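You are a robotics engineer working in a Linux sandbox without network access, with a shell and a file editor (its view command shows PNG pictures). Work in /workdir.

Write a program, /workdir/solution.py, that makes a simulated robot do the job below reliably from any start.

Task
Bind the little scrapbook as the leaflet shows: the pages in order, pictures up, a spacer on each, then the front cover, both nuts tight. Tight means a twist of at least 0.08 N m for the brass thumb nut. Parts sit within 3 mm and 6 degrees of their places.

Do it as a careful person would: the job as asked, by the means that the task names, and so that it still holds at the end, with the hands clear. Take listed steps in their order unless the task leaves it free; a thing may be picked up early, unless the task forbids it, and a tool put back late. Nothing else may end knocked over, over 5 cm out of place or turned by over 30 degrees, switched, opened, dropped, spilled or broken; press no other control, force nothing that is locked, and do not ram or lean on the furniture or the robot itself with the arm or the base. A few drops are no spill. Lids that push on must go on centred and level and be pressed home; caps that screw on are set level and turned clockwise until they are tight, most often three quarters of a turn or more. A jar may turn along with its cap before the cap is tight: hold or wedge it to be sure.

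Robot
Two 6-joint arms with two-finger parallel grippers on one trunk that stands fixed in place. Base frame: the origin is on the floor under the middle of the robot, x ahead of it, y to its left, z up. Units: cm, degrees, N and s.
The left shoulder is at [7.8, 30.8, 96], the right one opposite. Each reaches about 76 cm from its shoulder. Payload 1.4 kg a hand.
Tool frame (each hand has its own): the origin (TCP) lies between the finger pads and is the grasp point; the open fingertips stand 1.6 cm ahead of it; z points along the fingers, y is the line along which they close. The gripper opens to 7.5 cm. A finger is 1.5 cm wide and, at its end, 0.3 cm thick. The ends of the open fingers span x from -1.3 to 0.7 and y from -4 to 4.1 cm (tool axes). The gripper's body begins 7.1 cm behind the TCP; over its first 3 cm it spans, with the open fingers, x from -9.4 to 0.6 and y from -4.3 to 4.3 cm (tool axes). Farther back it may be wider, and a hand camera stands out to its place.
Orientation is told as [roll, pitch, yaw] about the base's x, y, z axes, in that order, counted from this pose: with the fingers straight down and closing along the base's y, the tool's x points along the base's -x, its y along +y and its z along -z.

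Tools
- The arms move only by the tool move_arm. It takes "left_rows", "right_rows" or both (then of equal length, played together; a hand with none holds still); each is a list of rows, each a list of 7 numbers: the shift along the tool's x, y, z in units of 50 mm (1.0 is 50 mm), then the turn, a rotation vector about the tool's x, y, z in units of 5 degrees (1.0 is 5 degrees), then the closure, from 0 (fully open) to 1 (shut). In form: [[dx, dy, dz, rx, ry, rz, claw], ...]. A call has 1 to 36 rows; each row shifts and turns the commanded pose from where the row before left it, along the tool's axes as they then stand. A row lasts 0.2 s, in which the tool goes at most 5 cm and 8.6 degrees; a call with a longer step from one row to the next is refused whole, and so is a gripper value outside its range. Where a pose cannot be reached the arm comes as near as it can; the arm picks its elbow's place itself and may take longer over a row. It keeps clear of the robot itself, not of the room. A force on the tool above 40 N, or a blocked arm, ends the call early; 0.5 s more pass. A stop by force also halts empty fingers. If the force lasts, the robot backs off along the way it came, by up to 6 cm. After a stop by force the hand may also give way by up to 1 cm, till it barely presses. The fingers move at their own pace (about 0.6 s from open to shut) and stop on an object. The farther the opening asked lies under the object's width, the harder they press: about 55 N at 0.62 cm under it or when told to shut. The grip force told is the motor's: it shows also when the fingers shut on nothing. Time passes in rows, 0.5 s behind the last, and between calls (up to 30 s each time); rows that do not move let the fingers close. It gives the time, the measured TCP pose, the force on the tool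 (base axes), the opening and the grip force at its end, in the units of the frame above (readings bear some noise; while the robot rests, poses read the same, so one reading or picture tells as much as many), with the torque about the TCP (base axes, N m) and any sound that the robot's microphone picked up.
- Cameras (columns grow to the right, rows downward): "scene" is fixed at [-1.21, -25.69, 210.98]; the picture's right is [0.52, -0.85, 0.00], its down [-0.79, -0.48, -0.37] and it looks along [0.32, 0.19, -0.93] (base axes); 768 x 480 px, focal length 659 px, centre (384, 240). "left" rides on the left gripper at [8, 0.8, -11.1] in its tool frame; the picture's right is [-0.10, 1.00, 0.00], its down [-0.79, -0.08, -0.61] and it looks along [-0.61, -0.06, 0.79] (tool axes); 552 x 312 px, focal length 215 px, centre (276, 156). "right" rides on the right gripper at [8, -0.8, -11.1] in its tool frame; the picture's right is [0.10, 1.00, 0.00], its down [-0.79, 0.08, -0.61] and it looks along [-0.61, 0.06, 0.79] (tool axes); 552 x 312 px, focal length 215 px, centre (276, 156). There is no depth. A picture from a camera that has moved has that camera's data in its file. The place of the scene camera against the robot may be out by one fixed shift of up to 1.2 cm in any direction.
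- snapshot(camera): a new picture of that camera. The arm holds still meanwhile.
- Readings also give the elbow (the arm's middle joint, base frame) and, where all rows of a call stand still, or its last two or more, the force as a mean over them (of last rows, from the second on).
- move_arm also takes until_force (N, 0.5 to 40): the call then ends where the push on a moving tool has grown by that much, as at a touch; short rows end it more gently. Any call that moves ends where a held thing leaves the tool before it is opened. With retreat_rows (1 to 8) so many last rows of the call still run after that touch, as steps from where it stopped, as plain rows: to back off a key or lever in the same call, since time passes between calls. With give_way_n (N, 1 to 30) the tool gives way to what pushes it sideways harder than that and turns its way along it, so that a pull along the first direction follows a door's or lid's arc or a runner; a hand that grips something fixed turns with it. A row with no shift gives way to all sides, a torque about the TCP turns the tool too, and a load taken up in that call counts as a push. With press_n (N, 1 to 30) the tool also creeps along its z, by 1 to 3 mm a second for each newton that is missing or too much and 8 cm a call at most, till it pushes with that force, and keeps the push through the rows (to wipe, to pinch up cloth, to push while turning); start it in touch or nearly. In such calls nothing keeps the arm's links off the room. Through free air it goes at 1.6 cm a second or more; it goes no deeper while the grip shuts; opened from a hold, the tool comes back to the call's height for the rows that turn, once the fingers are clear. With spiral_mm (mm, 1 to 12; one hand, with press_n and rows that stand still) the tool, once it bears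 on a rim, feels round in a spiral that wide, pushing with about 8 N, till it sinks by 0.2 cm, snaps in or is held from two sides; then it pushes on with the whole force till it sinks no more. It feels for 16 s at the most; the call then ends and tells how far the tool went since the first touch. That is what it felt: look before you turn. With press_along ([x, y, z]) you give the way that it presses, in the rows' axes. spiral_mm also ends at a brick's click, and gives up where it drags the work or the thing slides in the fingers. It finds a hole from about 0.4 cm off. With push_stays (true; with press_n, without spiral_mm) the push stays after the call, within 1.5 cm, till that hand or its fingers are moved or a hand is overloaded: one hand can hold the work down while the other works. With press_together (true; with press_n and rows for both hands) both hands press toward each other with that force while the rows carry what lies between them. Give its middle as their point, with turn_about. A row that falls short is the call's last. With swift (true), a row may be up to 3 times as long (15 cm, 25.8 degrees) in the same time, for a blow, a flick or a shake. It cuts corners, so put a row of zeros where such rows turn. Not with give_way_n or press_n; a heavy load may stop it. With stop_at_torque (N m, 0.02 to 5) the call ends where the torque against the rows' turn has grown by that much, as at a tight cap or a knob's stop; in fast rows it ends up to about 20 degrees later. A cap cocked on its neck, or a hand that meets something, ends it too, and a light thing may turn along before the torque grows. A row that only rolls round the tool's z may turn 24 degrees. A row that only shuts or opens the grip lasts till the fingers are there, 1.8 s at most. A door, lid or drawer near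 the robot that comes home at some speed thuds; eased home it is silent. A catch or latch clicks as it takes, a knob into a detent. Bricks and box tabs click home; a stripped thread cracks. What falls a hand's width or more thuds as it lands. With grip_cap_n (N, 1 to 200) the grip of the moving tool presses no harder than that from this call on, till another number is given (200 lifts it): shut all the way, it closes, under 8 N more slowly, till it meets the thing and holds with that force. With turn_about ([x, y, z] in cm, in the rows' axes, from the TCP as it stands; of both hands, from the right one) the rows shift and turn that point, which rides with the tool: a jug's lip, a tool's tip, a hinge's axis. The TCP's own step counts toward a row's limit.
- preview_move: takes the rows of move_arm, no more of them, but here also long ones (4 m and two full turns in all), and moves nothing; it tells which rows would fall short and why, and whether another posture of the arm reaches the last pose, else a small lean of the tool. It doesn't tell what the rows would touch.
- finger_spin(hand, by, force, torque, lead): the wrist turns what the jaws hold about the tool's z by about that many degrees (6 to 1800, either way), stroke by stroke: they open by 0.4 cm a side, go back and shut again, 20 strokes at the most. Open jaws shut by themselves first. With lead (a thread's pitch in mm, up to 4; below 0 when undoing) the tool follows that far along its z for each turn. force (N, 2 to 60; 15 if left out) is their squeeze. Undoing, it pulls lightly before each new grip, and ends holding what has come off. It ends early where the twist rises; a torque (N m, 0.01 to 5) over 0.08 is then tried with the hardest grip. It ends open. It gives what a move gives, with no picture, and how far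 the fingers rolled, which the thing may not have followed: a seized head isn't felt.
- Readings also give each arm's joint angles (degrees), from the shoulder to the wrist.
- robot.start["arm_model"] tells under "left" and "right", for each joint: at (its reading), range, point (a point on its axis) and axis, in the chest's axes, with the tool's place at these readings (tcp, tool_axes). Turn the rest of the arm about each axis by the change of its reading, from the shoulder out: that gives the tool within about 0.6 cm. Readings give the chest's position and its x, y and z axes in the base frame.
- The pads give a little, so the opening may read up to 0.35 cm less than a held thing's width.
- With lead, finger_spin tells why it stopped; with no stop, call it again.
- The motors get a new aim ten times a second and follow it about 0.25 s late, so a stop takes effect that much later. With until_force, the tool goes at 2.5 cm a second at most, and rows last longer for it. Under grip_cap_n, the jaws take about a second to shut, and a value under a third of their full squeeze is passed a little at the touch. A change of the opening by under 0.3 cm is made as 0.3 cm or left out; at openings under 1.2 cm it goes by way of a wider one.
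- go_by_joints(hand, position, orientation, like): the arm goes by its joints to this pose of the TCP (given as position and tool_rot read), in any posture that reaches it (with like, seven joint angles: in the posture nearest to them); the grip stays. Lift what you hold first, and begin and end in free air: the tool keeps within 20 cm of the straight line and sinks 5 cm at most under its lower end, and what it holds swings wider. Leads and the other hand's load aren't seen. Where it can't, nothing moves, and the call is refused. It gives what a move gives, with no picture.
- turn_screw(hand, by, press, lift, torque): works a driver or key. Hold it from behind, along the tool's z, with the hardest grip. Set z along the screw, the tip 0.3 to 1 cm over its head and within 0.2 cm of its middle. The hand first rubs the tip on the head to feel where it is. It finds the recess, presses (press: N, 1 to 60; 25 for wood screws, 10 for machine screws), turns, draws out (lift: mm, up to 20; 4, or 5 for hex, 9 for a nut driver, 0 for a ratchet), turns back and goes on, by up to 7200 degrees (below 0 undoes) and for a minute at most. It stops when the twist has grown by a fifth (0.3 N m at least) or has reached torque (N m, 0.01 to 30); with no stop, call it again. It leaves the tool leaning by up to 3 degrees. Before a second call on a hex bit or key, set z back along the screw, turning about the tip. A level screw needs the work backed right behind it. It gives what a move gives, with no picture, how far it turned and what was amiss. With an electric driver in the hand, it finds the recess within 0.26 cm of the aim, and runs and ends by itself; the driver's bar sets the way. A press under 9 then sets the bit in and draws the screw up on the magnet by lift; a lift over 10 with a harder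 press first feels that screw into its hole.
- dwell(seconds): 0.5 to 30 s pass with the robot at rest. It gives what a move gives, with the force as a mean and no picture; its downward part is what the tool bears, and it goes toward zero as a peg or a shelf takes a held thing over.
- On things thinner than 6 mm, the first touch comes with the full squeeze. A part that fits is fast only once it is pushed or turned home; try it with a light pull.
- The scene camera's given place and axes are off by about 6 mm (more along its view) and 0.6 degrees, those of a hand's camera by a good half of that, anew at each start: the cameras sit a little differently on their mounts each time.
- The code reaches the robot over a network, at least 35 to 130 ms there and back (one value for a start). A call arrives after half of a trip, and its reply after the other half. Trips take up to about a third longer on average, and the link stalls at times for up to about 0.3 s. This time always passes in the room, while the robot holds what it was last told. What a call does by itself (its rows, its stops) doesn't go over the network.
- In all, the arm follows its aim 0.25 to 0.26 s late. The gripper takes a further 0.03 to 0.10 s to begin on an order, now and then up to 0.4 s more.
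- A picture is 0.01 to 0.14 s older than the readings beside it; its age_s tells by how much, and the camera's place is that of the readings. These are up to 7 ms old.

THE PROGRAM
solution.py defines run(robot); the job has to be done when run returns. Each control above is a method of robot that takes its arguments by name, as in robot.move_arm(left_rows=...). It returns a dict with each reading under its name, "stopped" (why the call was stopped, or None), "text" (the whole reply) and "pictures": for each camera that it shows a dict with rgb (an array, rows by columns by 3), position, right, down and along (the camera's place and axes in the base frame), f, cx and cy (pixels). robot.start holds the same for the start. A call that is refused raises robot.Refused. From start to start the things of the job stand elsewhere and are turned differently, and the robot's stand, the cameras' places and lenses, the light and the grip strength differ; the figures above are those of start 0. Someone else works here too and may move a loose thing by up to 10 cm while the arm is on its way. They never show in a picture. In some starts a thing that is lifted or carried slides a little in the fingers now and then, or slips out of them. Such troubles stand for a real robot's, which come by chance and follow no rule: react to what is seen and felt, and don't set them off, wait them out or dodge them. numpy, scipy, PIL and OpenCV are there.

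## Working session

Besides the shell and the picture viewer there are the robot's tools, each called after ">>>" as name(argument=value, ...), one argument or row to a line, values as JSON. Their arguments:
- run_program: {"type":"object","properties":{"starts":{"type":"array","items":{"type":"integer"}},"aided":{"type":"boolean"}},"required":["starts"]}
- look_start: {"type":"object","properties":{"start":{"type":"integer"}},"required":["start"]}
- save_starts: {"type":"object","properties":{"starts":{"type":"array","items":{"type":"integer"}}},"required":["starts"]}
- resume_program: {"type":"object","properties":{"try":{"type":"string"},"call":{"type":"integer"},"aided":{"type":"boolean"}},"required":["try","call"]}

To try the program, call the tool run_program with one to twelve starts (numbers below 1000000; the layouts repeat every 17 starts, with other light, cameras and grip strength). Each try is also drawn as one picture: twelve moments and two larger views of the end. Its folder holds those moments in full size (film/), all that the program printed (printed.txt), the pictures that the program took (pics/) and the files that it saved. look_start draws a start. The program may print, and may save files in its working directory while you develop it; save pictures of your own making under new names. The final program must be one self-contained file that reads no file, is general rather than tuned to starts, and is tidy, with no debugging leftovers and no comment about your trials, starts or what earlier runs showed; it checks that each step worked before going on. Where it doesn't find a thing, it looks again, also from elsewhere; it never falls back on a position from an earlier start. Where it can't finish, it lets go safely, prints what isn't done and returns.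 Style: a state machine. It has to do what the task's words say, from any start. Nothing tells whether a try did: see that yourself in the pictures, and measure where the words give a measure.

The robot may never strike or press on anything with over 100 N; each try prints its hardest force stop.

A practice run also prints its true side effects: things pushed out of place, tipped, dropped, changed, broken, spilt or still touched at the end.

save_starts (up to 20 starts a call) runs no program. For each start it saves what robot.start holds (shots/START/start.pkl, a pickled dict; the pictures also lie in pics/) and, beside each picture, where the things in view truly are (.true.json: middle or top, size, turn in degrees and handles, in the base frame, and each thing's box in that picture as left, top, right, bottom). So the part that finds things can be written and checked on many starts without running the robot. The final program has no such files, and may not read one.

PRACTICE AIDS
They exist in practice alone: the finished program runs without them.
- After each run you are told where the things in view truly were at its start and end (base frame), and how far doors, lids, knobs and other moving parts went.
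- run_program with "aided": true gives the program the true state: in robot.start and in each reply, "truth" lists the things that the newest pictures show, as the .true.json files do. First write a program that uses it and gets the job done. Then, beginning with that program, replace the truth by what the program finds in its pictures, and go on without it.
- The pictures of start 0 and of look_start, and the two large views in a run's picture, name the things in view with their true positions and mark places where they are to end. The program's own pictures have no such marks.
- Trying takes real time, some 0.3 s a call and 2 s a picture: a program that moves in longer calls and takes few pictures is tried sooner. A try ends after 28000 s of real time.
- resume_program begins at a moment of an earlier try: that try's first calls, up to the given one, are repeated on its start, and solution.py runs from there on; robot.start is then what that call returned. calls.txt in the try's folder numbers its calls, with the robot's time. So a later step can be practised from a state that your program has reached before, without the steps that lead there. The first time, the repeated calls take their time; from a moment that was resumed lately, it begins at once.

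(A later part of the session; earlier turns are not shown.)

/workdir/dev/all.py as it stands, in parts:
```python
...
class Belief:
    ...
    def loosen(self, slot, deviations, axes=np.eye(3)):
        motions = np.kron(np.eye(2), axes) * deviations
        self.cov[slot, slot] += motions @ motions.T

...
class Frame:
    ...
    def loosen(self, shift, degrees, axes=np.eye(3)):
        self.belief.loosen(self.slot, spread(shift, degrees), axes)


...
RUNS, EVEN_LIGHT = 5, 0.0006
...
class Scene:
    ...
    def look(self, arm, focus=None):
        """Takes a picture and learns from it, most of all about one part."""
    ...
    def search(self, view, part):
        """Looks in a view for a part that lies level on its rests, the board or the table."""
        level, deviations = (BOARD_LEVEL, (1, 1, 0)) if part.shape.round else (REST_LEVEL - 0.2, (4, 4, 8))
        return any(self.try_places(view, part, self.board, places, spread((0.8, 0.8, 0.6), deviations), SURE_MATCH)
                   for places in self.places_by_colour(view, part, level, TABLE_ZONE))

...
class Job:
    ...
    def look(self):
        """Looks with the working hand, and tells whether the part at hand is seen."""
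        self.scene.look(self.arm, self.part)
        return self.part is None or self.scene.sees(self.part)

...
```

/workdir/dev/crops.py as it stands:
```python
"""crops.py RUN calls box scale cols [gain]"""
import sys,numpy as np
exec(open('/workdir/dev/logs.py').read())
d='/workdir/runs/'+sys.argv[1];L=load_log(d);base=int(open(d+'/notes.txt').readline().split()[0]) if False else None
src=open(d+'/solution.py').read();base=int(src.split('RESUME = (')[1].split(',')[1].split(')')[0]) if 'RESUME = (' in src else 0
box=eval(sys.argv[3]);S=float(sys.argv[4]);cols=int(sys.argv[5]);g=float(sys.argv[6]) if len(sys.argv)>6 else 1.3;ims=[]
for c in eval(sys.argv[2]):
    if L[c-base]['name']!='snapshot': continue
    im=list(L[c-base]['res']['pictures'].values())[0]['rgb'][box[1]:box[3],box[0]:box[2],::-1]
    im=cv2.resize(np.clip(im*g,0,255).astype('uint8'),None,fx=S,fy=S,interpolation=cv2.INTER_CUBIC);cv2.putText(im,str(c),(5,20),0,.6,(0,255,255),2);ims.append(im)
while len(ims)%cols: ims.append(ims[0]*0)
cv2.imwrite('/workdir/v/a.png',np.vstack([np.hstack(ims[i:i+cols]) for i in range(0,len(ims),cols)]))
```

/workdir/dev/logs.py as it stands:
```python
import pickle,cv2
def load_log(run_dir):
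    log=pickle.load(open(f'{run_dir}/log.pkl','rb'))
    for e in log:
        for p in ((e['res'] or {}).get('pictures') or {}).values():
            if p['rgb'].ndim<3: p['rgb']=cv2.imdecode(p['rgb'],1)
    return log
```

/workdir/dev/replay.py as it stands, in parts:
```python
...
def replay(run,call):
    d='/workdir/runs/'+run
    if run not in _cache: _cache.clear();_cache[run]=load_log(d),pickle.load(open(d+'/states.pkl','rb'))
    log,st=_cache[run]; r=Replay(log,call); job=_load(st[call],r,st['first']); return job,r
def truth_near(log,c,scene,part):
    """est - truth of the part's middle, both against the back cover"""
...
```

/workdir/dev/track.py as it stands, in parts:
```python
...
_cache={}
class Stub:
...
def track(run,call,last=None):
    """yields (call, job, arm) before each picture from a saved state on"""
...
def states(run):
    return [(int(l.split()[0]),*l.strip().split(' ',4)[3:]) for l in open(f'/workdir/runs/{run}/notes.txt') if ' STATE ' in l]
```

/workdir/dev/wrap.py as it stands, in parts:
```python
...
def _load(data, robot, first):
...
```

```bash
cd /workdir; cat src/e_arm.py src/g_plan.py
```

```text
# ---------------------------------------------------------------- arms
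# Joints here: swing, shoulder, elbow, wrist pitch, wrist side, roll.

SHOULDERS = dict(left=np.array([6.0, 30.0, 96.0]), right=np.array([6.0, -30.0, 96.0]))
SHOULDER_OUT, UPPER_ARM, FOREARM, STRAIGHT_ELBOW, WRIST_LINK = 2.0, 26.4, 25.224, 13.76, 7.4
WRIST_TO_TCP = np.array([4.4, 0, 16.6])
JOINT_LOW, JOINT_HIGH = np.array([-110, -40, 18, -87.5, -85, -117.5]), np.array([110, 110, 150, 87.5, 85, 117.5])
INWARD_SWING = 68
FRICTION = np.array([0.25, 1.0, 0.7, 0.9, 0.5, 0.5])
LEAST_STROKE = np.array([1.2, 2.8, 2.5, 2.5, 1.8, 1.8])
SLACK = spread(0.22, 0.35)
ROW_UNITS = spread(5, 5)
OPEN = 7.5


def tool_at(shoulder, joints):
    swing, upper, elbow, wrist, side, roll = joints
    pitch = 180 - upper - elbow - wrist
    links, angles = [UPPER_ARM, FOREARM, WRIST_LINK], np.radians([upper, upper + elbow - STRAIGHT_ELBOW, 180 - pitch])
    plane = turn(Z, swing)
    rot = plane @ turn(Y, -pitch) @ turn(X, side) @ turn(Z, roll) @ FINGERS_DOWN
    return pose(rot, shoulder + plane @ (SHOULDER_OUT + links @ np.sin(angles), 0, links @ np.cos(angles))
                + rot @ WRIST_TO_TCP)


def joints_at(shoulder, tool):
    """The joint angles for a pose of the tool. Beyond reach, the elbow's angle falls below straight."""
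    wrist = tool[:3, 3] - tool[:3, :3] @ WRIST_TO_TCP - shoulder
    swing = np.degrees(np.arctan2(wrist[1], wrist[0]))
    rot = turn(Z, -swing) @ tool[:3, :3] @ FINGERS_DOWN
    pitch, side, roll = np.arctan2(-rot[0, 2], rot[2, 2]), np.arcsin(-rot[1, 2]), np.arctan2(rot[1, 0], rot[1, 1])
    out = np.hypot(*wrist[:2]) - SHOULDER_OUT - WRIST_LINK * np.sin(pitch)
    up = wrist[2] + WRIST_LINK * np.cos(pitch)
    cosine = (out ** 2 + up ** 2 - UPPER_ARM ** 2 - FOREARM ** 2) / (2 * UPPER_ARM * FOREARM)
    bend = np.arccos(max(cosine, -1)) if cosine < 1 else 1 - cosine
    upper = np.arctan2(out, up) - np.arctan2(FOREARM * np.sin(bend), UPPER_ARM + FOREARM * np.cos(bend))
    upper, bend, pitch, side, roll = np.degrees([upper, bend, pitch, side, roll])
    elbow = bend + STRAIGHT_ELBOW
    return np.array([swing, upper, elbow, 180 - pitch - upper - elbow, side, roll])


def joint_room(joints):
    """The degrees that the joints have to spare. For the stretched arm, each cm to spare counts as four."""
    return min((joints - JOINT_LOW).min(), (JOINT_HIGH - joints).min(), 26 * np.radians(joints[2] - STRAIGHT_ELBOW) ** 2)


class Setback(Exception):
    """A step did not work."""


class Stopped(Setback):
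    """A move ended early."""


class Arm:
    """One arm. As a frame it is where the tool truly is: the readings plus their estimated errors."""

    def __init__(self, robot, belief, name):
        self.robot, self.belief, self.name, self.shoulder = robot, belief, name, SHOULDERS[name]
        self.offsets, self.slack = belief.add([1.0, 1.5, 2.0, 3.0, 3.0, 3.0]), belief.add(SLACK)
        self.joints = self.aim = self.goal = self.command = self.rows_unconfirmed = self.reply = self.held_width = None
        self.droop, self.practice, self.opening, self.fingers_found = np.zeros(6), 0, OPEN, False
        self.take_reply(robot.start)
        self.lose_aim()
        mount = inv(tool_at(self.shoulder, self.joints)) @ told_pose(robot.start['pictures'][name])
        self.camera = Frame(belief, self, mount, spread(0.2, 0.35))
        self.fingers = [Body('finger', finger_shape(side), self) for side in (-1, 1)]
        self.palm = Body('palm', palm_shape(), self)

    @property
    def pose(self):
        return self.pose_for(self.joints)

    def pose_for(self, joints):
        return nudge(tool_at(self.shoulder, joints + self.belief.mean[self.offsets]), self.belief.mean[self.slack])

    def joints_for(self, tool):
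        return joints_at(self.shoulder, nudge(tool, -self.belief.mean[self.slack])) - self.belief.mean[self.offsets]

    def room(self, tool):
        """How many degrees the joints have to spare at a pose; below zero it is out of reach or too near the trunk."""
        joints = self.joints_for(tool)
        return min(joint_room(joints), joint_room(joints_at(self.shoulder, tool)), INWARD_SWING + np.sign(self.shoulder[1]) * joints[0])

    def motion(self, point):
        here, rows = self.pose, np.zeros((6, len(self.belief.mean)))
        rows[:, self.slack] = np.eye(6)
        for index, step in enumerate(np.eye(6) * 0.01):
            change = (self.pose_for(self.joints + step) - here) / 0.01
            spin = change[:3, :3] @ here[:3, :3].T
            rows[:, self.offsets.start + index] = *change[:3, 3], spin[2, 1], spin[0, 2], spin[1, 0]
        return carried_to(point - here[:3, 3]) @ rows

    @property
    def width(self):
        return self.reply[self.name + '_width']

    def covers(self):
        """The bodies of the hand, as they stand now."""
        for side, finger in zip((-1, 1), self.fingers):
            finger.offset = pose(at=side * self.width / 2 * Y)
        return [*self.fingers, self.palm]

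    def take_reading(self, tool):
        if self.joints is not None:
            change = change_between(tool_at(self.shoulder, self.joints), tool)
            moved = np.linalg.norm(change * (1, 1, 1, 20, 20, 20))
            self.belief.fade(self.slack, np.exp(-moved / 40 - min(moved, 0.3) / 4), SLACK)
        self.joints = joints_at(self.shoulder, tool)

    def take_reply(self, reply):
        self.reply = reply
        rot = Rotation.from_euler('xyz', reply[self.name + '_tool_rot'], degrees=True).as_matrix()
        self.take_reading(pose(rot @ FINGERS_DOWN, reply[self.name + '_position']))

    def photograph(self):
        picture = self.robot.snapshot(camera=self.name)['pictures'][self.name]
        self.take_reading(told_pose(picture) @ inv(self.camera.anchor))
        if self.goal is not None:
            self.learn_droop()
        return View(picture, self.camera)

    def learn_droop(self):
        """Corrects later aims by how far the joints have stayed off their goal; the more tries at a place, the less."""
        self.practice += 1
        self.droop = np.clip(self.droop + max(0.3, 0.7 / self.practice) * (self.goal - self.joints), -2, 2)
        self.goal = None

    def lose_aim(self):
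        """At the start and after a stop, the arm's aim is only known to lie near where it stands."""
        self.aim, self.command, self.rows_unconfirmed = self.joints, tool_at(self.shoulder, self.joints), np.inf

    def confirm_aim(self, after_rows=0):
        """Gives the aim as an absolute pose, since rows add up with small errors. For free air only."""
        if self.rows_unconfirmed <= after_rows:
            return
        angles = Rotation.from_matrix(self.command[:3, :3] @ FINGERS_DOWN).as_euler('xyz', degrees=True)
        try:
            self.take_reply(self.robot.go_by_joints(
                hand=self.name, position=self.command[:3, 3].tolist(), orientation=angles.tolist(),
                like=list(self.reply[self.name + '_joint angles'])))
        except self.robot.Refused:
            return
        self.rows_unconfirmed = 0
        self.check_hold()

    def play(self, aims, openings=None, **options):
        """Moves through joint aims, a row for each, or more rows where a step is too long for one."""
        rows, self.goal = [], None
        for aim, self.opening in zip(np.clip(aims, JOINT_LOW, JOINT_HIGH), openings or [self.opening] * len(aims)):
            change = change_between(self.command, tool_at(self.shoulder, aim))
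            count = int(max(np.linalg.norm(change[:3]) / 4, np.degrees(np.linalg.norm(change[3:])) / 8.2)) + 1
            for share in np.arange(1, count + 1) / count:
                tool = tool_at(self.shoulder, self.aim + share * (aim - self.aim))
                row = np.round(change_between(np.eye(4), inv(self.command) @ tool) / ROW_UNITS, 3) * (aim != self.aim).any()
                self.command = self.command @ nudge(np.eye(4), row * ROW_UNITS)
                rows.append([*row.tolist(), float(1 - self.opening / OPEN)])
            self.aim = aim
        self.rows_unconfirmed += len(rows)
        for first in range(0, len(rows), 36):
            self.take_reply(self.robot.move_arm(**{self.name + '_rows': rows[first:first + 36]}, **options))
            stopped = self.reply['stopped'] or 'out of reach' in self.reply['text'] and 'out of reach'
            if stopped:
                self.lose_aim()
            if stopped == 'out of reach':
                self.confirm_aim()
            self.check_hold()
            if stopped:
                raise Stopped(f'the {self.name} arm stopped: {stopped}')

    def check_hold(self):
        """Opens at once when a held thing is gone, lest the fingers shut on something else."""
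        if self.opening > 0:
            self.held_width = None
        elif self.held_width is None:
            self.held_width = self.width
        elif self.width < self.held_width - 0.4 or self.reply[self.name + '_finger_force'] < 1.5:
            self.play([self.aim], [min(self.held_width + 1.4, OPEN)])
            raise Setback(f'the {self.name} hand has lost its hold')

    def grip(self, force):
        self.play([self.aim], [0], grip_cap_n=force)

    def release(self, opening):
        """Stops pressing on what the hand holds, then opens."""
        self.play([self.joints + self.droop] * 2, [self.opening, opening])

    def within_reach(self, tool):
        """The pose, drawn toward the shoulder as far as the elbow needs it."""
        inward = unit((self.shoulder - tool[:3, 3]) * (1, 1, 0))
        while min(self.joints_for(tool)[2], joints_at(self.shoulder, tool)[2]) < JOINT_LOW[2] + 4:
            tool = pose(at=0.2 * inward) @ tool
        return tool

    def route(self, start, end, step):
        """Joint angles along a straight way of the TCP."""
        first, last = self.joints_for(start), self.joints_for(end)
        change = change_between(start, end)
        count = int(max(np.linalg.norm(change[:3]) / step, np.abs(last - first)[5] / 7)) + 1
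        return [self.joints_for(self.within_reach(pose(self.pose_for(first + share * (last - first))[:3, :3],
                                                       start[:3, 3] + share * change[:3])))
                for share in np.arange(1, count + 1) / count]

    def travel(self, tool, height, opening=None):
        """Goes to a pose, with the TCP no lower than height between the way up and the way down."""
        here = self.pose
        up, over = (self.within_reach(raised(end, max(0, height - end[2, 3]))) for end in (here, tool))
        route = self.route(here, up, 1.5) + self.route(up, over, 3.0) + self.route(over, tool, 1.5)
        self.practice = 0
        self.play([joints + self.droop for joints in route], opening and [opening] * len(route))

    def rise(self, height):
        """Goes straight up to a height, if it is lower."""
        self.travel(self.within_reach(raised(self.pose, max(0, height - self.pose[2, 3]))), 0)
        self.confirm_aim()

    def approach(self, tool):
        """Backs off and comes down on a pose, always in the same way, so that the joints' friction repeats."""
        if self.room(tool) < -1:
            raise Setback(f'a pose is beyond the {self.name} arm')
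        goal = self.joints_for(tool)
        stroke = goal - self.joints_for(self.within_reach(raised(tool, 2.0)))
        way = np.where(stroke < -0.05, -1, 1)
        stroke = way * np.maximum(np.abs(stroke), LEAST_STROKE)
        aim = goal + self.droop + way * FRICTION
        self.play([aim - share * stroke for share in (0.5, 1, *np.linspace(1, 0, 9) ** 2)])
        self.goal = goal

    def glide(self, tools, grip=None, **options):
        """Follows a smooth way, each joint aimed ahead by its friction. With grip, the fingers shut first."""
        goals = np.array([self.joints] + [self.joints_for(tool) for tool in tools])
        aims = list(goals[1:] + self.droop + np.clip(np.diff(goals, axis=0) / 0.15, -1, 1) * FRICTION)
        if grip:
            self.play([self.aim] + aims, [0] * len(goals), grip_cap_n=grip, **options)
        else:
            self.play(aims, **options)
            self.goal = goals[-1]

    def shift(self, by):
        """Adds a small shift, told in base axes, to the present aim."""
        here = self.pose
        start = self.joints_for(here)
        self.play([self.aim + self.joints_for(pose(at=share * by) @ here) - start for share in (0.25, 0.5, 0.75, 1)])


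# ---------------------------------------------------------------- planning

PAD = np.array([(x, 0, z) for x in np.arange(-2.2, 0.71, 0.05) for z in np.arange(0, 1.69, 0.04)
                if z < 1.95 - x and z < 2.2 + 1.05 * x])
FINGER = np.array([(x, y * (0.3 + 0.16 * (1.68 - z)), z) for y in (0, 1) for z in (1.68, 1.25, 0.5, -0.3, -1.2, -2.4, -4.5)
                   for x in np.linspace(max(z - 2.18, -7), min(1.95 - z, 0.7), int(3.8 - z))])
BODY = np.array([(x, y, z) for y in (-1, 0, 1) for x, y, z in (
    (9.7, 2.2 * y, -9.8), (11.2, 2.2 * y, -11.8), (6.3, 2.2 * y, -12.4), (-9.4, 5 * y, -7.1), (-5, 5 * y, -7.1),
    (0.8, 6 * y, -7.1), (-8.5, 4 * y, -16), (0, 4 * y, -16))])
TRAVEL_HEIGHT = BOOK_HEIGHT + POST_TOP + 4.5
NUT_OPENING, LONGEST_SWEEP = 3.0, 180
SPARE_SPOTS = ((-10.5, -6), (-10.5, -1), (-10.5, -11), (0, -33), (-13.5, 20))
LEANS = range(-40, 41, 4)

Grip = collections.namedtuple('Grip', 'arm hold width opening')


def hand_turn(side, lean):
    """Fingers down, turned by side about the upright, and leant so that the camera goes down."""
    return turn(Z, side) @ turn(Y, -lean) @ FINGERS_DOWN


def grip_pose(side, lean, tip_level, touch_level):
    """The tool over an origin, with the fingertips at one level and the pads' middle upright over it at another."""
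    rot = hand_turn(side, lean)
    pad = PAD @ rot.T
    lift = tip_level - pad[:, 2].min()
    middle = pad[np.abs(pad[:, 2] + lift - touch_level) < 0.1].mean(0)
    return pose(rot, (-middle[0], -middle[1], lift))


def nut_grip(lean):
    return grip_pose(0, lean, 0.4, 0.8)


def cheapest(options, further):
    """The least total cost and its option. Options come with a first cost; further gives the rest for one of them."""
    best = np.inf, None
    for cost, option in sorted(options, key=lambda pair: pair[0]):
        if cost >= best[0]:
            break
        best = min(best, (cost + further(option), option), key=lambda pair: pair[0])
    return best


class Obstacles:
    """Boxes round what the hands must keep off: the things, the board, and the room beyond the board."""

    def __init__(self, scene, spare=None):
        boxes = [(body.pose, solid.corners) for body in scene.bodies if body is not spare for solid in body.shape.solids]
        boxes += [(scene.board.pose, np.array(corners)) for corners in (
            [(BOARD[1] + 1.5, -60, -5), (60, 60, 25)], [(-10, BOARD[3] + 13, -5), (60, 90, 12)])]
        self.into = np.array([inv(place) for place, _ in boxes])
        self.low, self.high = (np.array([pick(corners, axis=0) for _, corners in boxes]) for pick in (np.min, np.max))

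    def distance(self, points):
        local = points @ self.into[:, :3, :3].swapaxes(1, 2) + self.into[:, None, :3, 3]
        return np.maximum(self.low[:, None] - local, local - self.high[:, None]).max(2).min(0)

    def clear(self, tool, opening):
        """Whether the hand stays clear at a pose. The fingertips may come nearest."""
        fingers = np.vstack([(FINGER + opening / 2 * Y) * (1, side, 1) for side in (-1, 1)])
        margins = np.r_[np.clip(0.3 * (1.0 - fingers[:, 2]), 0.07, 0.4), np.full(len(BODY), 0.8)]
        return (self.distance(apply(tool, np.vstack([fingers, BODY]))) > margins).all()

    def ease(self, arm, tools, opening=OPEN):
        """The least joint room over some poses; below zero if one of them can't be taken."""
        room = min(arm.room(tool) for tool in tools)
        return room if room < 0 or all(self.clear(tool, opening) for tool in tools) else -1


def strain(room, least=3):
    return np.inf if room < least else max(0, 12 - room) ** 2 / 12


def over_posts(pitch, roll):
    """A flat part's pose in the book's axes, its lower hole at no height, its far end raised by pitch."""
    return pose(turn(X, -pitch) @ turn(Y, roll), (0, 0, HOLES[1, 0] * abs(np.sin(np.radians(roll)))))


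def plan_threading(scene, obstacles, arm, part, hold, least=3):
    """The cheapest way to carry a flat part down the posts: the cost, and the part's pose at no height."""
    def further(course):
        tools = [scene.book.pose @ raised(course, height) @ hold for height in (POST_TOP + 0.6, scene.stack_top + 0.8)]
        return strain(obstacles.ease(arm, tools), least)

    ways = itertools.product((1, 4, 7), (0, -3, 3, -6, 6, -8, 8), (0,) if part.shape.long else (0, 180))
    return cheapest([((pitch / 4) ** 2 + (roll / 3) ** 2, over_posts(pitch, roll) @ pose(turn(Z, half)))
                     for pitch, roll, half in ways], further)


def plan_view(scene, arm, target, distance):
    """A pose from which the arm's camera has a point in the clear part of its picture, or None."""
    toward, obstacles = target - arm.shoulder, Obstacles(scene)
    facing, best = np.degrees(np.arctan2(toward[1], toward[0])), (np.inf, None)
    for side, lean in itertools.product((0, -25, 25, -50, 50), (5, 15, 25, 35)):
        rot = hand_turn(facing + side, lean)
        tool = pose(rot, target - rot @ (arm.camera.anchor[:3, 3] + distance * unit(np.array([-0.36, 0, 0.93]))))
        room = obstacles.ease(arm, [tool]) if scene.board_known else arm.room(tool)
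        best = min(best, (strain(room) + (side / 40) ** 2 + (lean / 20) ** 2, tool), key=lambda plan: plan[0])
    return best[1]


def plan_sweep(scene, obstacles, arm, post, hold, least=5):
    """The headings, first and last, through which the arm can turn a nut clockwise on a post."""
    sides = range(170, -171, -10)
    tools = ([scene.book.pose @ pose(turn(Z, side), post + height * Z) @ hold for height in (POST_TOP + 0.4, POST_TOP - 0.65)]
             for side in sides)
    free = [obstacles.ease(arm, pair, NUT_OPENING) >= least for pair in tools]
    runs = [[side for side, _ in run] for good, run in itertools.groupby(zip(sides, free), key=lambda pair: pair[1]) if good]
    run = max(runs, key=len, default=[0])
    spare = max(0, run[0] - run[-1] - LONGEST_SWEEP) / 2
    return run[0] - spare, run[-1] + spare


def sweep_cost(sweep, lean):
    first, last = sweep
    return np.inf if first - last < 30 else 1000 / (first - last) + (lean / 25) ** 2


def plan_strokes(scene, nut, post):
    """The grip and sweep with which a nut on a post is screwed down in the fewest strokes."""
    obstacles = Obstacles(scene, nut)
    sweeps = {(arm, lean): plan_sweep(scene, obstacles, arm, post, nut_grip(lean))
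              for arm, lean in itertools.product(scene.arms, range(5, 41, 5))}
    cost, way = cheapest([(way[0].name == 'left', way) for way in sweeps], lambda way: sweep_cost(sweeps[way], way[1]))
    if cost == np.inf:
        raise Setback('no hand can turn the nut')
    return Grip(way[0], nut_grip(way[1]), 2 * NUT_RADIUS, NUT_OPENING), sweeps[way]


def plan_squaring(scene, tip_level):
    """The grip, told in the book's axes, that closes on the long sides of the stack."""
    obstacles, width = Obstacles(scene), 2 * scene.back.shape.high[0]
    options = [((lean / 20) ** 2, Grip(arm, pose(at=-7 * Y) @ grip_pose(side, lean, tip_level, 1.6), width, OPEN))
               for arm, side, lean in itertools.product(scene.arms, (-90, 90), LEANS)]
    return cheapest(options, lambda grip: strain(obstacles.ease(
        grip.arm, [scene.book.pose @ raised(grip.hold, height) for height in (0, 3)])))[1]


def grip_lines(part, any_line):
    """Where the fingers can close on a part: cost, a point at the part's underside, direction, width and thickness."""
    shape, place, width = part.shape, part.pose, 2 * part.shape.high[0]
    if shape.round:
        axis = place[:3, 2]
        ways = [turn(Z, side) @ X for side in range(0, 180, 15)] if abs(axis[2]) > 0.9 else [Z]
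        return [(0, part.middle - 0.3 * np.hypot(*axis[:2]) * Z, unit(np.cross(axis, way)), width, 0) for way in ways]
    lines = [(0, place[:3, 3], place[:3, 0], width, shape.thickness)]
    if any_line and shape.long:
        lines += [(0, apply(place, along * Y), place[:3, 0], width, shape.high[2]) for along in (-2.5, -5, -8)]
    elif any_line:
        lines += [(3, place[:3, 3], place[:3, 1], 2 * shape.high[1], shape.thickness)]
    return lines + [(cost + 1, point - abs(way[2]) * width / 2 * Z, unit(way * (1, 1, 0)), width * np.hypot(*way[:2]), thickness)
                    for cost, point, way, width, thickness in lines if any_line and abs(way[2]) > 0.08]


def grips(scene, obstacles, part, leans, any_line):
    """The grips that can be taken on a part, each with its cost and lean."""
    for cost, point, way, width, thickness in grip_lines(part, any_line):
        if abs(way[2]) > 0.6:
            continue
        across = unit(np.cross(Z, way))
        axes = pose(np.c_[way, across, np.cross(way, across)], point)
        openings = (min(OPEN, width + 2.4), width + 1)
        sizes = list(itertools.product(np.arange(-0.12, thickness - 0.02, 0.11), openings))
        for arm, side, lean in itertools.product(scene.arms, (-90, 90), leans):
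            tool = axes @ grip_pose(side, lean, 0, 0.35)
            room = min(arm.room(tool), arm.room(raised(tool, 1.5)))
            for tip, opening in sizes if room > 3 else ():
                if all(obstacles.clear(raised(tool, tip + height), opening) for height in (0, 1.5)):
                    yield (cost + strain(room) + 6 * tip + 2 * (opening < openings[0]) + 1, lean,
                           Grip(arm, inv(part.pose) @ raised(tool, tip), width, opening))
                    break


def plan_flat_grip(scene, part):
    """The grip with which a flat part is best taken straight to the posts; the camera should face their near side."""
    obstacles = Obstacles(scene, part)
    options = [(cost + ((lean - 8) / 10) ** 2 + 6 * part.shape.long * (grip.hold[1, 0] < 0), grip)
               for cost, lean, grip in grips(scene, obstacles, part, LEANS, False)]
    return cheapest(options, lambda grip: plan_threading(scene, obstacles, grip.arm, part, grip.hold)[0])[1]


def plan_nut_grip(scene, nut, post):
    """The grip with which an upright nut is best taken straight to a post."""
    if tilt(nut.pose) > 10:
        return None
    obstacles = Obstacles(scene, nut)
    turning = functools.cache(lambda arm, lean: 0.3 * sweep_cost(plan_sweep(scene, obstacles, arm, post, nut_grip(lean)), 3 * lean))
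    options = [(cost + ((heading(nut.pose @ grip.hold @ pose(FINGERS_DOWN)) - 30) / 60) ** 2, (grip, lean))
               for cost, lean, grip in grips(scene, obstacles, nut, range(0, 41, 5), False)]
    cost, way = cheapest(options, lambda way: turning(way[0].arm, way[1]))
    return way and way[0]


def plan_set_down(scene, obstacles, part, grip):
    """The cheapest way to set a held part down, level and the right way round if it can be: cost and the tool's pose."""
    shape, options = part.shape, []
    corners = np.vstack([solid.corners for solid in shape.solids])
    outline = np.array(list(itertools.product(*(np.linspace(low - 0.5, high + 0.5, int(high - low) + 3)
                                                for low, high in zip(shape.low[:2], shape.high[:2])), [0])))
    for side, lean in itertools.product(range(-150, 181, 30), LEANS):
        rot = hand_turn(side, lean) @ grip.hold[:3, :3].T
        slope, askew = tilt(rot), abs(heading(rot)) * (not shape.round)
        if not shape.round and not shape.long:
            slope, askew = min(slope, 180 - slope), min(askew, 180 - askew)
        cost, rise = (slope + askew) / 8 + (lean / 40) ** 2, 0.1 - (corners @ rot[2]).min()
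        options += [(cost + 3 + 0.1 * index, pose(rot, (*(spot - rot[:2] @ shape.middle), BOARD_LEVEL + rise)))
                    for index, spot in enumerate(SPARE_SPOTS)]
        if slope < 5 and askew < 5 and not shape.round:
            options += [(cost, pose(rot, (*spot, REST_LEVEL + rise))) for spot in (LONG_RESTS if shape.long else SHORT_RESTS)]

    def further(place):
        tool = scene.board.pose @ raised(place, 0.1) @ grip.hold
        cost = strain(obstacles.ease(grip.arm, [tool, raised(tool, 2)], grip.width + 1.4))
        floor = apply(place, outline) * (1, 1, 0) + (apply(place, corners)[:, 2].min() + 0.25) * Z
        return cost if cost < np.inf and obstacles.distance(apply(scene.board.pose, floor)).min() > 0.3 else np.inf

    cost, place = cheapest(options, further)
    return cost, place if place is None else scene.board.pose @ place @ grip.hold


def plan_relay_grip(scene, part):
    """The grip with which a part that lies badly is best set down anew. A forward lean lets the camera see a nut's face."""
    obstacles = Obstacles(scene, part)
    options = [(cost + (lean / 40) ** 2 + 2 * (lean < 0), grip) for cost, lean, grip in grips(scene, obstacles, part, LEANS[::2], True)]
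    best_turn = lambda grip: min(tilt(hand_turn(0, lean) @ grip.hold[:3, :3].T) for lean in LEANS) / 8 * part.shape.round
    options = sorted([(cost + best_turn(grip), grip) for cost, grip in options], key=lambda pair: pair[0])[:25]
    return cheapest(options, lambda grip: plan_set_down(scene, obstacles, part, grip)[0] - best_turn(grip))[1]
```

```bash
cd /workdir; mkdir -p old/src_ctx7 && cp src/*.py old/src_ctx7/; cat dev/track.py dev/replay.py dev/t47.py; cat dev/wrap.py; nproc
```

```text
exec(open('/workdir/dev/fw.py').read()); exec(open('/workdir/dev/logs.py').read())
_w=open('/workdir/dev/wrap.py').read(); exec(_w[:_w.index('def note(')])
_cache={}
class Stub:
    Refused=type('Refused',(Exception,),{});entry=None
    def snapshot(s,camera): return s.entry['res']
def track(run,call,last=None):
    """yields (call, job, arm) before each picture from a saved state on"""
    d='/workdir/runs/'+run
    if run not in _cache: _cache.clear();_cache[run]=load_log(d),pickle.load(open(d+'/states.pkl','rb'))
    log,st=_cache[run]; base=min(k for k in st if k!='first'); stub=Stub(); job=_load(st[call],stub,st['first'])
    for i in range(call-base+1,len(log) if last is None else min(len(log),last-base+1)):
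        e=log[i]
        if e['res'] is None: continue
        if e['name']=='snapshot':
            stub.entry=e; yield i+base,job,job.scene.arms[e['args']['camera']=='right']
        else:
            for a in job.scene.arms: a.take_reply(e['res']) if a.name+'_rows' in e['args'] or e['args'].get('hand')==a.name else None
def states(run):
    return [(int(l.split()[0]),*l.strip().split(' ',4)[3:]) for l in open(f'/workdir/runs/{run}/notes.txt') if ' STATE ' in l]
"""replay(run, call, name): runs the state saved at that call on the logged replies"""
exec(open('/workdir/dev/track.py').read())
class End(Exception): pass
class Replay:
    Refused=type('Refused',(Exception,),{})
    def __init__(s,log,i): s.log,s.i=log,i
    def __getattr__(s,n):
        def f(**k):
            s.i+=1
            if s.i>=len(s.log) or s.log[s.i]['name']!=n: raise End()
            if s.log[s.i]['res'] is None: raise s.Refused()
            return s.log[s.i]['res']
        return f
def replay(run,call):
    d='/workdir/runs/'+run
    if run not in _cache: _cache.clear();_cache[run]=load_log(d),pickle.load(open(d+'/states.pkl','rb'))
    log,st=_cache[run]; r=Replay(log,call); job=_load(st[call],r,st['first']); return job,r
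def truth_near(log,c,scene,part):
    """est - truth of the part's middle, both against the back cover"""
    def T(i):
        t=(log[i]['res'] or {}).get('truth') or [];return t['things'] if isinstance(t,dict) else t
    back=None
    for i in range(c,0,-1):
        b=[x for x in T(i) if 'back' in x['name']]
        if b: back=b[0];break
    if back is None: return None
    key=part.name.split()[0];est=apply(inv(scene.book.pose),part.middle)
    org=np.array([back['centre'][0],back['centre'][1]+4.72,75.4])
    c=[(np.array(x['centre'])-org,x['tilt']) for x in T(c) if key in x['name']]
    if not c: return None
    p,t=min(c,key=lambda q:np.linalg.norm(q[0]-est));return est-p,min(tilt(scene.in_book(part)),180-tilt(scene.in_book(part)))-min(t,180-t)
exec(open('/workdir/dev/replay.py').read())
note=lambda *w: ev.append(f'F{w[2]:.2f}>{w[3]:.2f}') if w[0]=='FOLLOWED' else None
for run in sys.argv[1:]:
    S=states(run)
    for i,(k,s,nm) in enumerate(S):
        if (s,nm)!=('carry','nut'): continue
        last=[kk for kk,ss,_ in S[i+1:] if ss!='set_nut'][0];ev=[];E=[]
        for c,job,arm in track(run,k,last):
            sc=job.scene;job.part.shape=CROWN;log=_cache[run][0]
            if len(log[c-1]['args'].get(arm.name+'_rows',[]))==4: job.part.loosen(.02,2)
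            sc.look(arm,job.part)
            board=[np.array(x['centre']) for e in log[:20] for x in (e['res'] or {}).get('truth') or [] if 'board' in x['name']][0]
            est=job.part.middle;est=apply(inv(sc.board.pose),est)
            t=min([np.array(x['centre'])-np.r_[board[:2]+(2.5,4.69),75.4] for x in log[c]['res']['truth'] if 'nut' in x['name']],key=lambda t:np.linalg.norm(t-est))
            E.append(est-t);ev.append(f'{sc.matches.get(job.part,0):.2f}')
        print(run[-2:],k,'first',np.mean(E[:2],0),'last',np.mean(E[-2:],0),' '.join(ev).replace('0.','.')[:90],flush=True)


# ================= development wrapper (not part of the final program)
import pickle, time, traceback, io, os
_LOG = []; _NOTES = []; _T = [0.0]; _JOB = [None]; _STATES = {}; _BASE = [0]
def _fmt(w):
    if isinstance(w, np.ndarray):
        if w.shape == (4, 4): w = np.r_[w[:3, 3], np.degrees(Rotation.from_matrix(w[:3, :3]).as_rotvec())]
        return '[' + ' '.join(f'{x:.2f}' for x in w.ravel()) + ']'
    if isinstance(w, (float, np.floating)): return f'{w:.2f}'
    return str(w)
def _shapes(scene):
    return [b.shape for b in scene.fixture + scene.parts + [f for a in scene.arms for f in a.fingers + [a.palm]] if not getattr(b.shape, 'round', 0) or b not in scene.parts] + [NUT, CROWN]
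def _dump(job):
    ids = {id(s): i for i, s in enumerate(_shapes(job.scene))}
    class P(pickle.Pickler):
        def persistent_id(s, o):
            if o is job.robot: return ('robot', 0)
            if isinstance(o, type) and globals().get(o.__name__) is o and o.__module__ == Job.__module__: return ('cls', o.__name__)
            if id(o) in ids: return ('shape', ids[id(o)])
            if isinstance(o, np.ndarray) and o.dtype == np.uint8 and o.ndim == 3: return ('none', 0)
    f = io.BytesIO(); P(f).dump(job); return f.getvalue()
def _load(data, robot, first):
    class R: start = first
    shapes = _shapes(Scene(R))
    class U(pickle.Unpickler):
        def persistent_load(s, p):
            return dict(robot=lambda: robot, cls=lambda: globals()[p[1]], shape=lambda: shapes[p[1]], none=lambda: None)[p[0]]()
    job = U(io.BytesIO(data)).load()
    fresh = Job(R)
    for old, new in [(job, fresh), (job.scene, fresh.scene), *zip(job.scene.arms, fresh.scene.arms), *zip(job.scene.parts, fresh.scene.parts)]:
        for k, v in new.__dict__.items(): old.__dict__.setdefault(k, v)
    return job
def note(*words):
    call = _BASE[0] + len(_LOG) - 1
    if words[0] == 'STATE' and _JOB[0] is not None: _STATES[call] = _dump(_JOB[0])
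    if words[0] == 'holes' and _NOTES and _NOTES[-1].split(' ', 2)[2] == ' '.join(_fmt(w) for w in words): return
    _NOTES.append(f'{call} {_T[0]:.0f}s ' + ' '.join(_fmt(w) for w in words))
class _Logged:
    def __init__(s, robot):
        s.r, s.start, s.Refused = robot, robot.start, robot.Refused
        _LOG.append(dict(name='start', args={}, res=robot.start))
    def __getattr__(s, n):
        def f(**k):
            try: r = getattr(s.r, n)(**k)
            except s.Refused as e:
                _LOG.append(dict(name=n, args=k, res=None, refused=str(e))); note('REFUSED', n, str(e)[:200]); raise
            _T[0] = r.get('time_s', _T[0])
            _LOG.append(dict(name=n, args=k, res=r)); return r
        return f
def run(robot):
    t = time.time(); live = type(robot).__name__ != 'Replay'; first = robot.start
    try:
        logged = _Logged(robot); resume = globals().get('RESUME')
        if resume:
            saved = pickle.load(open(f'/workdir/runs/{resume[0]}/states.pkl', 'rb')); first = saved['first']
            _JOB[0] = _load(saved[resume[1]], logged, first); _BASE[0] = resume[1]
        else: _JOB[0] = Job(logged)
        globals().get('experiment', Job.run)(_JOB[0])
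    except Exception:
        _NOTES.append(traceback.format_exc()); print(traceback.format_exc()[-600:])
    finally:
        if live:
            for entry in _LOG[1:]:
                for picture in ((entry['res'] or {}).get('pictures') or {}).values():
                    picture['rgb'] = cv2.imencode('.png', picture['rgb'])[1]
            pickle.dump(_LOG, open('log.pkl', 'wb')); open('notes.txt', 'w').write('\n'.join(_NOTES) + '\n')
            pickle.dump(dict(_STATES, first=first), open('states.pkl', 'wb'))
            print('real', round(time.time() - t), 'sim', _T[0], 'calls', len(_LOG), 'todo', len(_JOB[0].todo), 'setbacks', sum('SETBACK' in n for n in _NOTES))
2
```

```bash
cd /workdir; cat dev/fw.py | head -40; cat > dev/t48.py <<'EOF'
"""t48.py RUNS: tracking of held flat parts"""
import os
exec(open('/workdir/dev/replay.py').read())
exec(os.environ.get('PATCH',''))
note=lambda *w: ev.append(f'F{w[2]:.2f}>{w[3]:.2f}') if w[0]=='FOLLOWED' else None
want=os.environ.get('WANT','spacer');ALL=[];MM=[]
for run in sys.argv[1:]:
    S=states(run)
    for i,(k,s,nm) in enumerate(S):
        if s!='carry' or not re.search(want,nm): continue
        last=[kk for kk,ss,_ in S[i+1:] if ss!='thread'][0];ev=[];E=[];M=[]
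        if run=='031_start200031' and k<100: last=66
        for c,job,arm in track(run,k,min(last,k+16)):
            sc=job.scene;log=_cache[run][0]
            if len(log[c-1]['args'].get(arm.name+'_rows',[]))==4: job.part.loosen(.02,2)
            sc.look(arm,job.part)
            r=truth_near(log,c,sc,job.part)
            if r: E.append(np.r_[r[0],r[1]])
            M.append(sc.matches.get(job.part,0));ev.append(f'{M[-1]:.2f}')
        ALL+=E;MM+=M
        if os.environ.get('V'): print(run[-2:],k,np.mean(E,0).round(2),' '.join(ev).replace('0.','.')[:90],flush=True)
ALL=np.array(ALL);print('mean',ALL.mean(0).round(3),'sd',ALL.std(0).round(3),'match',np.percentile(MM,[0,5,25,50]).round(2))
EOF
sed -i 's/^import os$/import os,re/' dev/t48.py; time V=1 python3 dev/t48.py 031_start200031 031_start200024 031_start200027 031_start200033 031_start200034 031_start200035
```

```text
import glob,pickle,time,sys,os
src=''.join(open(f).read() for f in sorted(glob.glob('/workdir/src/*.py')))
exec(compile(src,'/workdir/dev/all.py','exec'))
open('/workdir/dev/all.py','w').write(src)
np.set_printoptions(precision=2,suppress=True,linewidth=170)
def draw(scene,view,S=2,box=None,wanted=None,gain=None):
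    g=gain or 1.3/view.gain.mean()
    im=cv2.resize(np.clip(view.rgb[:,:,::-1]*g,0,255).astype('uint8'),None,fx=S,fy=S,interpolation=cv2.INTER_CUBIC)
    view.follow()
    for e in measure_edges(view,scene.bodies,scene.covers,wanted or scene.bodies,2):
        uv=view.project(apply(e.body.pose,e.local))[0]
        for u,w,r in zip(uv,e.trust,e.misses(view)):
            cv2.circle(im,tuple(np.round(((u+.5)*S-.5)*8).astype(int)),8 if S<4 else 12,(255,0,0) if w<.25 else (0,255,0) if abs(r)<.5 else (0,0,255),-1,cv2.LINE_AA,3)
    return im if box is None else im[box[1]*S:box[3]*S,box[0]*S:box[2]*S]
def sheet(ims,out,cols=2):
    ims=list(ims)
    while len(ims)%cols: ims.append(ims[0]*0)
    cv2.imwrite(out,np.vstack([np.hstack(ims[i:i+cols]) for i in range(0,len(ims),cols)]))
def rel(T): return np.r_[T[:3,3],np.degrees(Rotation.from_matrix(T[:3,:3]).as_rotvec())]
def palette(scene,view,acc):
    pix=np.stack(np.meshgrid(*(np.arange(s) for s in view.size)),-1)
    B=scene.bodies+scene.covers
    d,c,o=view.cast(B,pix);c=np.nan_to_num(c,nan=-1).reshape(*pix.shape[:2],3);o=o.reshape(pix.shape[:2])
    key=o*1e7+c@[1,256,65536.]/100
    for k in np.unique(key):
        m=cv2.erode((key==k).astype('uint8'),np.ones((3,3)))>0
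        if m.sum()<12 or c[m][0][0]<0: continue
        acc.setdefault((B[o[m][0]].name,tuple(c[m][0].round().astype(int).tolist())),[]).append(np.median(view.rgb[m],0)/view.gain)
def show_palette(acc):
    for k,v in sorted(acc.items()):
        v=np.array(v);f=colour_features(v);print(k,len(v),np.median(v,0).round(),'sd',f.std(0),'range',np.exp(f[:,2].min()-np.median(f[:,2])).round(2),np.exp(f[:,2].max()-np.median(f[:,2])).round(2))
31 61 [ 0.33  0.13  0.09 17.65] .64 F.51>.76 .76
31 125 [ 0.33 -0.03 -0.05  0.48] .73 .59
31 134 [ 0.28  0.15 -0.16 -0.14] .76 .71 F.57>.70 .70 .62
31 147 [ 0.26  0.4  -0.01 -4.5 ] .77 .69 .70 .60 F.59>.88 .88 .74 .74
31 231 [ 0.17  0.02 -0.03 -0.06] F.18>.76 .76 .77 .76 .73
31 305 [ 0.2   0.05 -0.03  0.32] .80 .76 .74 .74 .75 .67
24 61 [-0.02 -0.02 -0.03  0.75] .87 .89 .88 .90 .81 .90 .89
24 131 [-0.03  0.04 -0.03  0.68] .77 .85 .82 .82 .89 .85 .85
24 214 [ 0.04  0.07 -0.04  0.93] .86 .91 .94 .89 .93 .91 .93
24 279 [ 0.03  0.06 -0.04 -0.06] .95 .88 .83 .89 .88 .87 .87
27 57 [-0.03 -0.03 -0.03  0.7 ] .87 .81 .84 .81 .82 .85 .83
27 121 [-0.05  0.   -0.01  0.82] .91 .86 .87 .72
27 181 [-0.03  0.01 -0.01  0.73] .90 .94 .93 .88
27 261 [ 0.05  0.01 -0.02  0.6 ] .90 .91 .89 .89 .93 .85 .96
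33 59 [-0.04  0.11  0.02 -0.13] .89 .94 .90 .94 .96 .93 .96
33 135 [0.02 0.08 0.02 0.49] .81 .88 .91 .90
33 203 [ 0.02 -0.05 -0.    0.55] .91 .96 .90 .92
33 275 [ 0.01 -0.   -0.01  0.2 ] .97 .91 .91 .86 .79
34 57 [-0.01  0.05 -0.19  0.77] .79 .82 F.54>.69 .69 F.47>.74 .74 .80 .88 .82
34 124 [-0.03 -0.01 -0.   -1.11] F.27>.93 .93 .88 .75
34 185 [ 0.08 -0.08  0.03 -0.77] .78 .75 .80 .81 .73 .67 .79
34 273 [ 0.04 -0.03  0.03 -0.4 ] .77 .82 .64 F.15>.81 .81 .75 .70 .72
35 65 [-0.08  0.04 -0.    0.4 ] .82 .79 .87 .77 .82 .91 .80
35 141 [ 0.05 -0.03  0.02  0.34] F.13>.80 .80 .91 .75 .88
35 199 [-0.04 -0.04  0.02  0.05] .84 .83 .85 .82 .89 .87 .93
35 272 [0.05 0.03 0.   0.25] .97 .99 .94 .94
mean [ 0.04  0.04 -0.02  0.29] sd [0.11 0.11 0.09 5.46] match [0.59 0.69 0.77 0.85]
real	0m49.672s
user	1m31.672s
sys	0m0.433s
```

```bash
cd /workdir; grep -h "scan\|lifted\|FOLLOWED" runs/031_start200031/notes.txt | head -40 | cut -c1-160; cat > dev/t49.py <<'EOF'
exec(open('/workdir/dev/replay.py').read())
for run in sys.argv[1:]:
    S=states(run);st=pickle.load(open('/workdir/runs/'+run+'/states.pkl','rb'));out=[]
    for k in [S[2][0],[k for k,s,n in S if s=='carry'][1],[k for k,s,n in S if s=='carry'][-1]]:
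        job=_load(st[k],Stub(),st['first'])
        out.append(' '.join(f"{a.name[0]}{int(a.fingers_found)} {job.scene.belief.mean[a.camera.slot][:3]}" for a in job.scene.arms))
    print(run[-9:],' | '.join(out))
EOF
python3 dev/t49.py $(ls runs | grep -E "^0(29|30|31)")
```

```text
6 10s scan True ['pink page', 'front cover', 'nut', 'nut']
8 19s scan True ['nut', 'nut']
11 27s scan False []
13 31s scan False []
27 51s lifted 5.58 [-0.01 0.17 -0.14 0.52 0.52 -0.23] 0.99
59 97s FOLLOWED spacer 0.66 0.87 [-0.46 0.00 -0.00 -0.00 -0.00 -0.01]
61 99s lifted 5.58 [-0.02 0.07 -0.26 0.48 0.36 -0.11] 0.75
66 107s FOLLOWED spacer 0.51 0.76 [-0.33 -0.00 -0.21 -0.00 0.57 0.00]
68 112s FOLLOWED spacer 0.34 0.72 [-0.30 0.00 -0.20 0.00 0.01 -0.00]
70 116s FOLLOWED spacer 0.42 0.65 [0.08 -0.00 0.37 0.01 -0.03 -0.00]
84 139s FOLLOWED spacer 0.39 0.67 [0.32 0.07 -1.28 0.02 0.08 -0.04]
101 168s lifted 5.58 [0.01 0.16 -0.28 -0.01 -0.16 0.11] 0.99
123 201s FOLLOWED spacer 0.65 0.94 [-0.40 0.00 -0.00 -0.00 -0.00 -0.00]
125 202s lifted 5.56 [-0.03 -0.05 -0.25 1.29 0.62 0.46] 0.74
134 214s FOLLOWED spacer 0.62 0.73 [-0.05 0.01 0.08 -0.00 0.02 -0.00]
141 223s FOLLOWED spacer 0.57 0.70 [-0.05 0.01 0.08 -0.00 -0.00 0.00]
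158 244s FOLLOWED spacer 0.59 0.88 [-0.33 -0.00 -0.25 -0.00 0.55 0.00]
178 292s FOLLOWED spacer 0.22 0.85 [-0.37 -0.01 -0.23 0.01 -0.00 -0.00]
180 297s FOLLOWED spacer 0.52 0.85 [-0.09 -0.05 -0.18 0.01 0.24 0.00]
185 308s FOLLOWED spacer 0.73 0.89 [-0.04 -0.00 0.04 -0.03 0.01 0.00]
199 332s lifted 5.56 [-0.00 0.13 -0.24 -0.23 0.07 -0.61] 0.97
231 376s lifted 5.56 [-0.01 0.23 -0.23 1.03 0.15 0.37] 0.76
234 381s FOLLOWED spacer 0.18 0.76 [0.12 0.00 0.21 -0.00 0.02 0.00]
245 395s FOLLOWED spacer 0.57 0.92 [-0.00 0.01 -0.34 -0.04 -0.02 -0.00]
259 416s lifted 5.56 [0.00 0.13 -0.02 0.16 0.28 0.36] 0.98
297 477s FOLLOWED spacer 0.69 1.00 [-0.00 -0.15 0.00 0.00 -0.00 -0.00]
305 486s lifted 5.56 [-0.00 0.09 -0.23 1.12 0.11 0.53] 0.82
336 525s FOLLOWED front cover 0.33 0.77 [0.01 0.17 0.01 0.00 -0.00 0.00]
336 525s lifted 5.78 [0.17 0.24 0.04 0.34 0.39 -1.24] 0.77
359 558s FOLLOWED nut 0.48 0.71 [-0.00 0.10 -0.02 -0.00 0.01 -0.00]
359 558s lifted 1.53 [-0.02 -0.12 -0.02 0.19 -0.42 0.04] 0.71
364 568s FOLLOWED nut 0.60 0.74 [0.01 0.03 0.01 -0.00 0.00 0.00]
366 572s FOLLOWED nut 0.28 0.64 [0.04 0.06 0.07 -0.00 -0.00 0.00]
368 578s FOLLOWED nut 0.58 0.73 [0.01 0.05 0.01 0.00 -0.00 -0.00]
370 582s FOLLOWED nut 0.52 0.76 [-0.03 -0.03 -0.07 0.00 0.01 -0.00]
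485 844s FOLLOWED nut 0.65 0.91 [-0.03 0.07 -0.00 -0.00 0.00 0.00]
487 846s FOLLOWED nut 0.46 0.63 [0.00 0.08 -0.02 0.00 0.00 -0.00]
487 846s lifted 1.51 [0.10 -0.03 -0.25 0.19 -0.23 0.44] 0.63
492 856s FOLLOWED nut 0.58 0.84 [0.01 0.08 0.01 -0.00 0.01 -0.00]
500 874s FOLLOWED nut 0.29 0.74 [-0.03 0.07 -0.15 0.00 0.01 -0.00]
art200022 l0 [-0.04  0.02 -0.01] r1 [-0.32 -0.02  0.5 ] | l0 [-0.04  0.02 -0.01] r1 [-0.34 -0.12  0.46] | l0 [-0.36  0.07 -0.03] r1 [-0.28 -0.17  0.41]
art200023 l0 [-0.08  0.04 -0.05] r1 [ 0.7   0.   -0.15] | l0 [-0.21  0.11  0.02] r1 [ 0.74 -0.02 -0.14] | l1 [-0.48  0.11  0.17] r1 [ 0.83 -0.06 -0.31]
art200029 l1 [ 0.29  0.13 -0.42] r0 [ 0.   -0.01  0.01] | l1 [ 0.23  0.15 -0.48] r0 [-0.   -0.02  0.01] | l1 [ 0.25  0.21 -0.62] r0 [-0.63 -0.16  0.15]
art200032 l1 [-0.29 -0.21  0.53] r1 [-0.19 -0.11  0.24] | l1 [-0.29 -0.2   0.51] r1 [-0.22 -0.13  0.19] | l1 [-0.3  -0.23  0.47] r1 [-0.19 -0.17  0.02]
art200026 l1 [0.21 0.2  0.08] r1 [ 0.08 -0.22  0.18] | l1 [0.16 0.26 0.05] r1 [ 0.05 -0.2   0.15] | l1 [0.12 0.2  0.01] r1 [ 0.06 -0.22  0.07]
art200028 l1 [ 0.03 -0.06  0.34] r1 [-0.03 -0.04  0.05] | l1 [ 0.03 -0.11  0.33] r1 [-0.03 -0.04  0.05] | l1 [ 0.04 -0.12  0.34] r1 [-0.04 -0.14 -0.09]
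art200034 l1 [-0.43 -0.09  0.22] r1 [ 0.1   0.05 -0.12] | l1 [-0.48 -0.11  0.18] r1 [ 0.1   0.05 -0.12] | l1 [-0.46 -0.11  0.14] r1 [ 0.11  0.04 -0.2 ]
art200038 l1 [ 0.48 -0.19 -0.25] r1 [-0.13  0.19  0.22] | l1 [ 0.51 -0.2  -0.25] r1 [-0.13  0.19  0.22] | l1 [ 0.62 -0.22 -0.3 ] r1 [-0.09  0.22  0.17]
art200024 l1 [-0.27 -0.05  0.33] r1 [ 0.4  -0.01 -0.53] | l1 [-0.31 -0.03  0.29] r1 [ 0.37  0.   -0.58] | l1 [-0.31 -0.05  0.26] r1 [ 0.42  0.02 -0.76]
art200027 l1 [ 0.19 -0.25  0.11] r1 [ 0.47  0.05 -0.45] | l1 [ 0.18 -0.22  0.09] r1 [ 0.45  0.04 -0.48] | l1 [ 0.17 -0.3   0.06] r1 [ 0.48  0.03 -0.57]
art200031 l1 [-0.18  0.1  -0.02] r0 [-0.01  0.01 -0.01] | l1 [-0.22  0.14 -0.05] r0 [ 0.03 -0.2   0.07] | l1 [-0.24  0.1  -0.08] r0 [-0.05 -0.23 -0.03]
art200033 l1 [-0.05  0.02  0.09] r1 [0.43 0.09 0.03] | l1 [-0.05  0.02  0.09] r1 [ 0.43  0.17 -0.02] | l1 [-0.07  0.    0.06] r1 [ 0.49  0.23 -0.17]
art200034 l1 [-0.43 -0.09  0.22] r1 [ 0.1   0.05 -0.12] | l1 [-0.49 -0.09  0.18] r1 [ 0.07  0.04 -0.15] | l1 [-0.47 -0.12  0.14] r1 [ 0.11  0.03 -0.21]
art200035 l1 [-0.42 -0.1   0.64] r1 [-0.03  0.14  0.18] | l1 [-0.45 -0.08  0.62] r1 [-0.07  0.12  0.14] | l1 [-0.46 -0.18  0.57] r1 [-0.04  0.06 -0.02]
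```

```bash
cd /workdir; for r in 029_start200022 029_start200023 029_start200029 031_start200031; do echo $r; grep " scan" runs/$r/notes.txt | cut -c1-60; done; python3 dev/crops.py 031_start200031 "[6,8,11,13,53,55]" "(0,0,552,312)" 1 3 1.4
```

```text
029_start200022
9 24s scan True ['spacer', 'spacer', 'spacer', 'spacer', 'nu
12 39s scan False ['nut']
15 49s scan True []
17 52s scan True []
458 810s scan True []
460 814s scan True []
469 826s scan True []
029_start200023
6 10s scan False ['front cover', 'nut', 'nut']
8 20s scan False ['nut']
11 28s scan True []
13 32s scan True []
314 485s scan True []
338 547s scan True []
410 681s scan True ['spacer']
413 693s scan True []
486 826s scan True []
514 875s scan True []
547 935s scan True []
856 1605s scan True []
886 1657s scan True []
915 1711s scan True []
942 1763s scan True []
029_start200029
6 8s scan False ['yellow page', 'pink page']
8 20s scan True []
11 27s scan False []
13 31s scan False []
229 310s scan True ['pink page']
231 315s scan True ['pink page']
233 322s scan True []
265 377s scan True []
341 517s scan True []
395 631s scan True []
504 874s scan False []
529 917s scan True []
532 926s scan False []
541 939s scan False []
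568 997s scan True []
571 1006s scan False []
031_start200031
6 10s scan True ['pink page', 'front cover', 'nut', 'nut']
8 19s scan True ['nut', 'nut']
11 27s scan False []
13 31s scan False []
```

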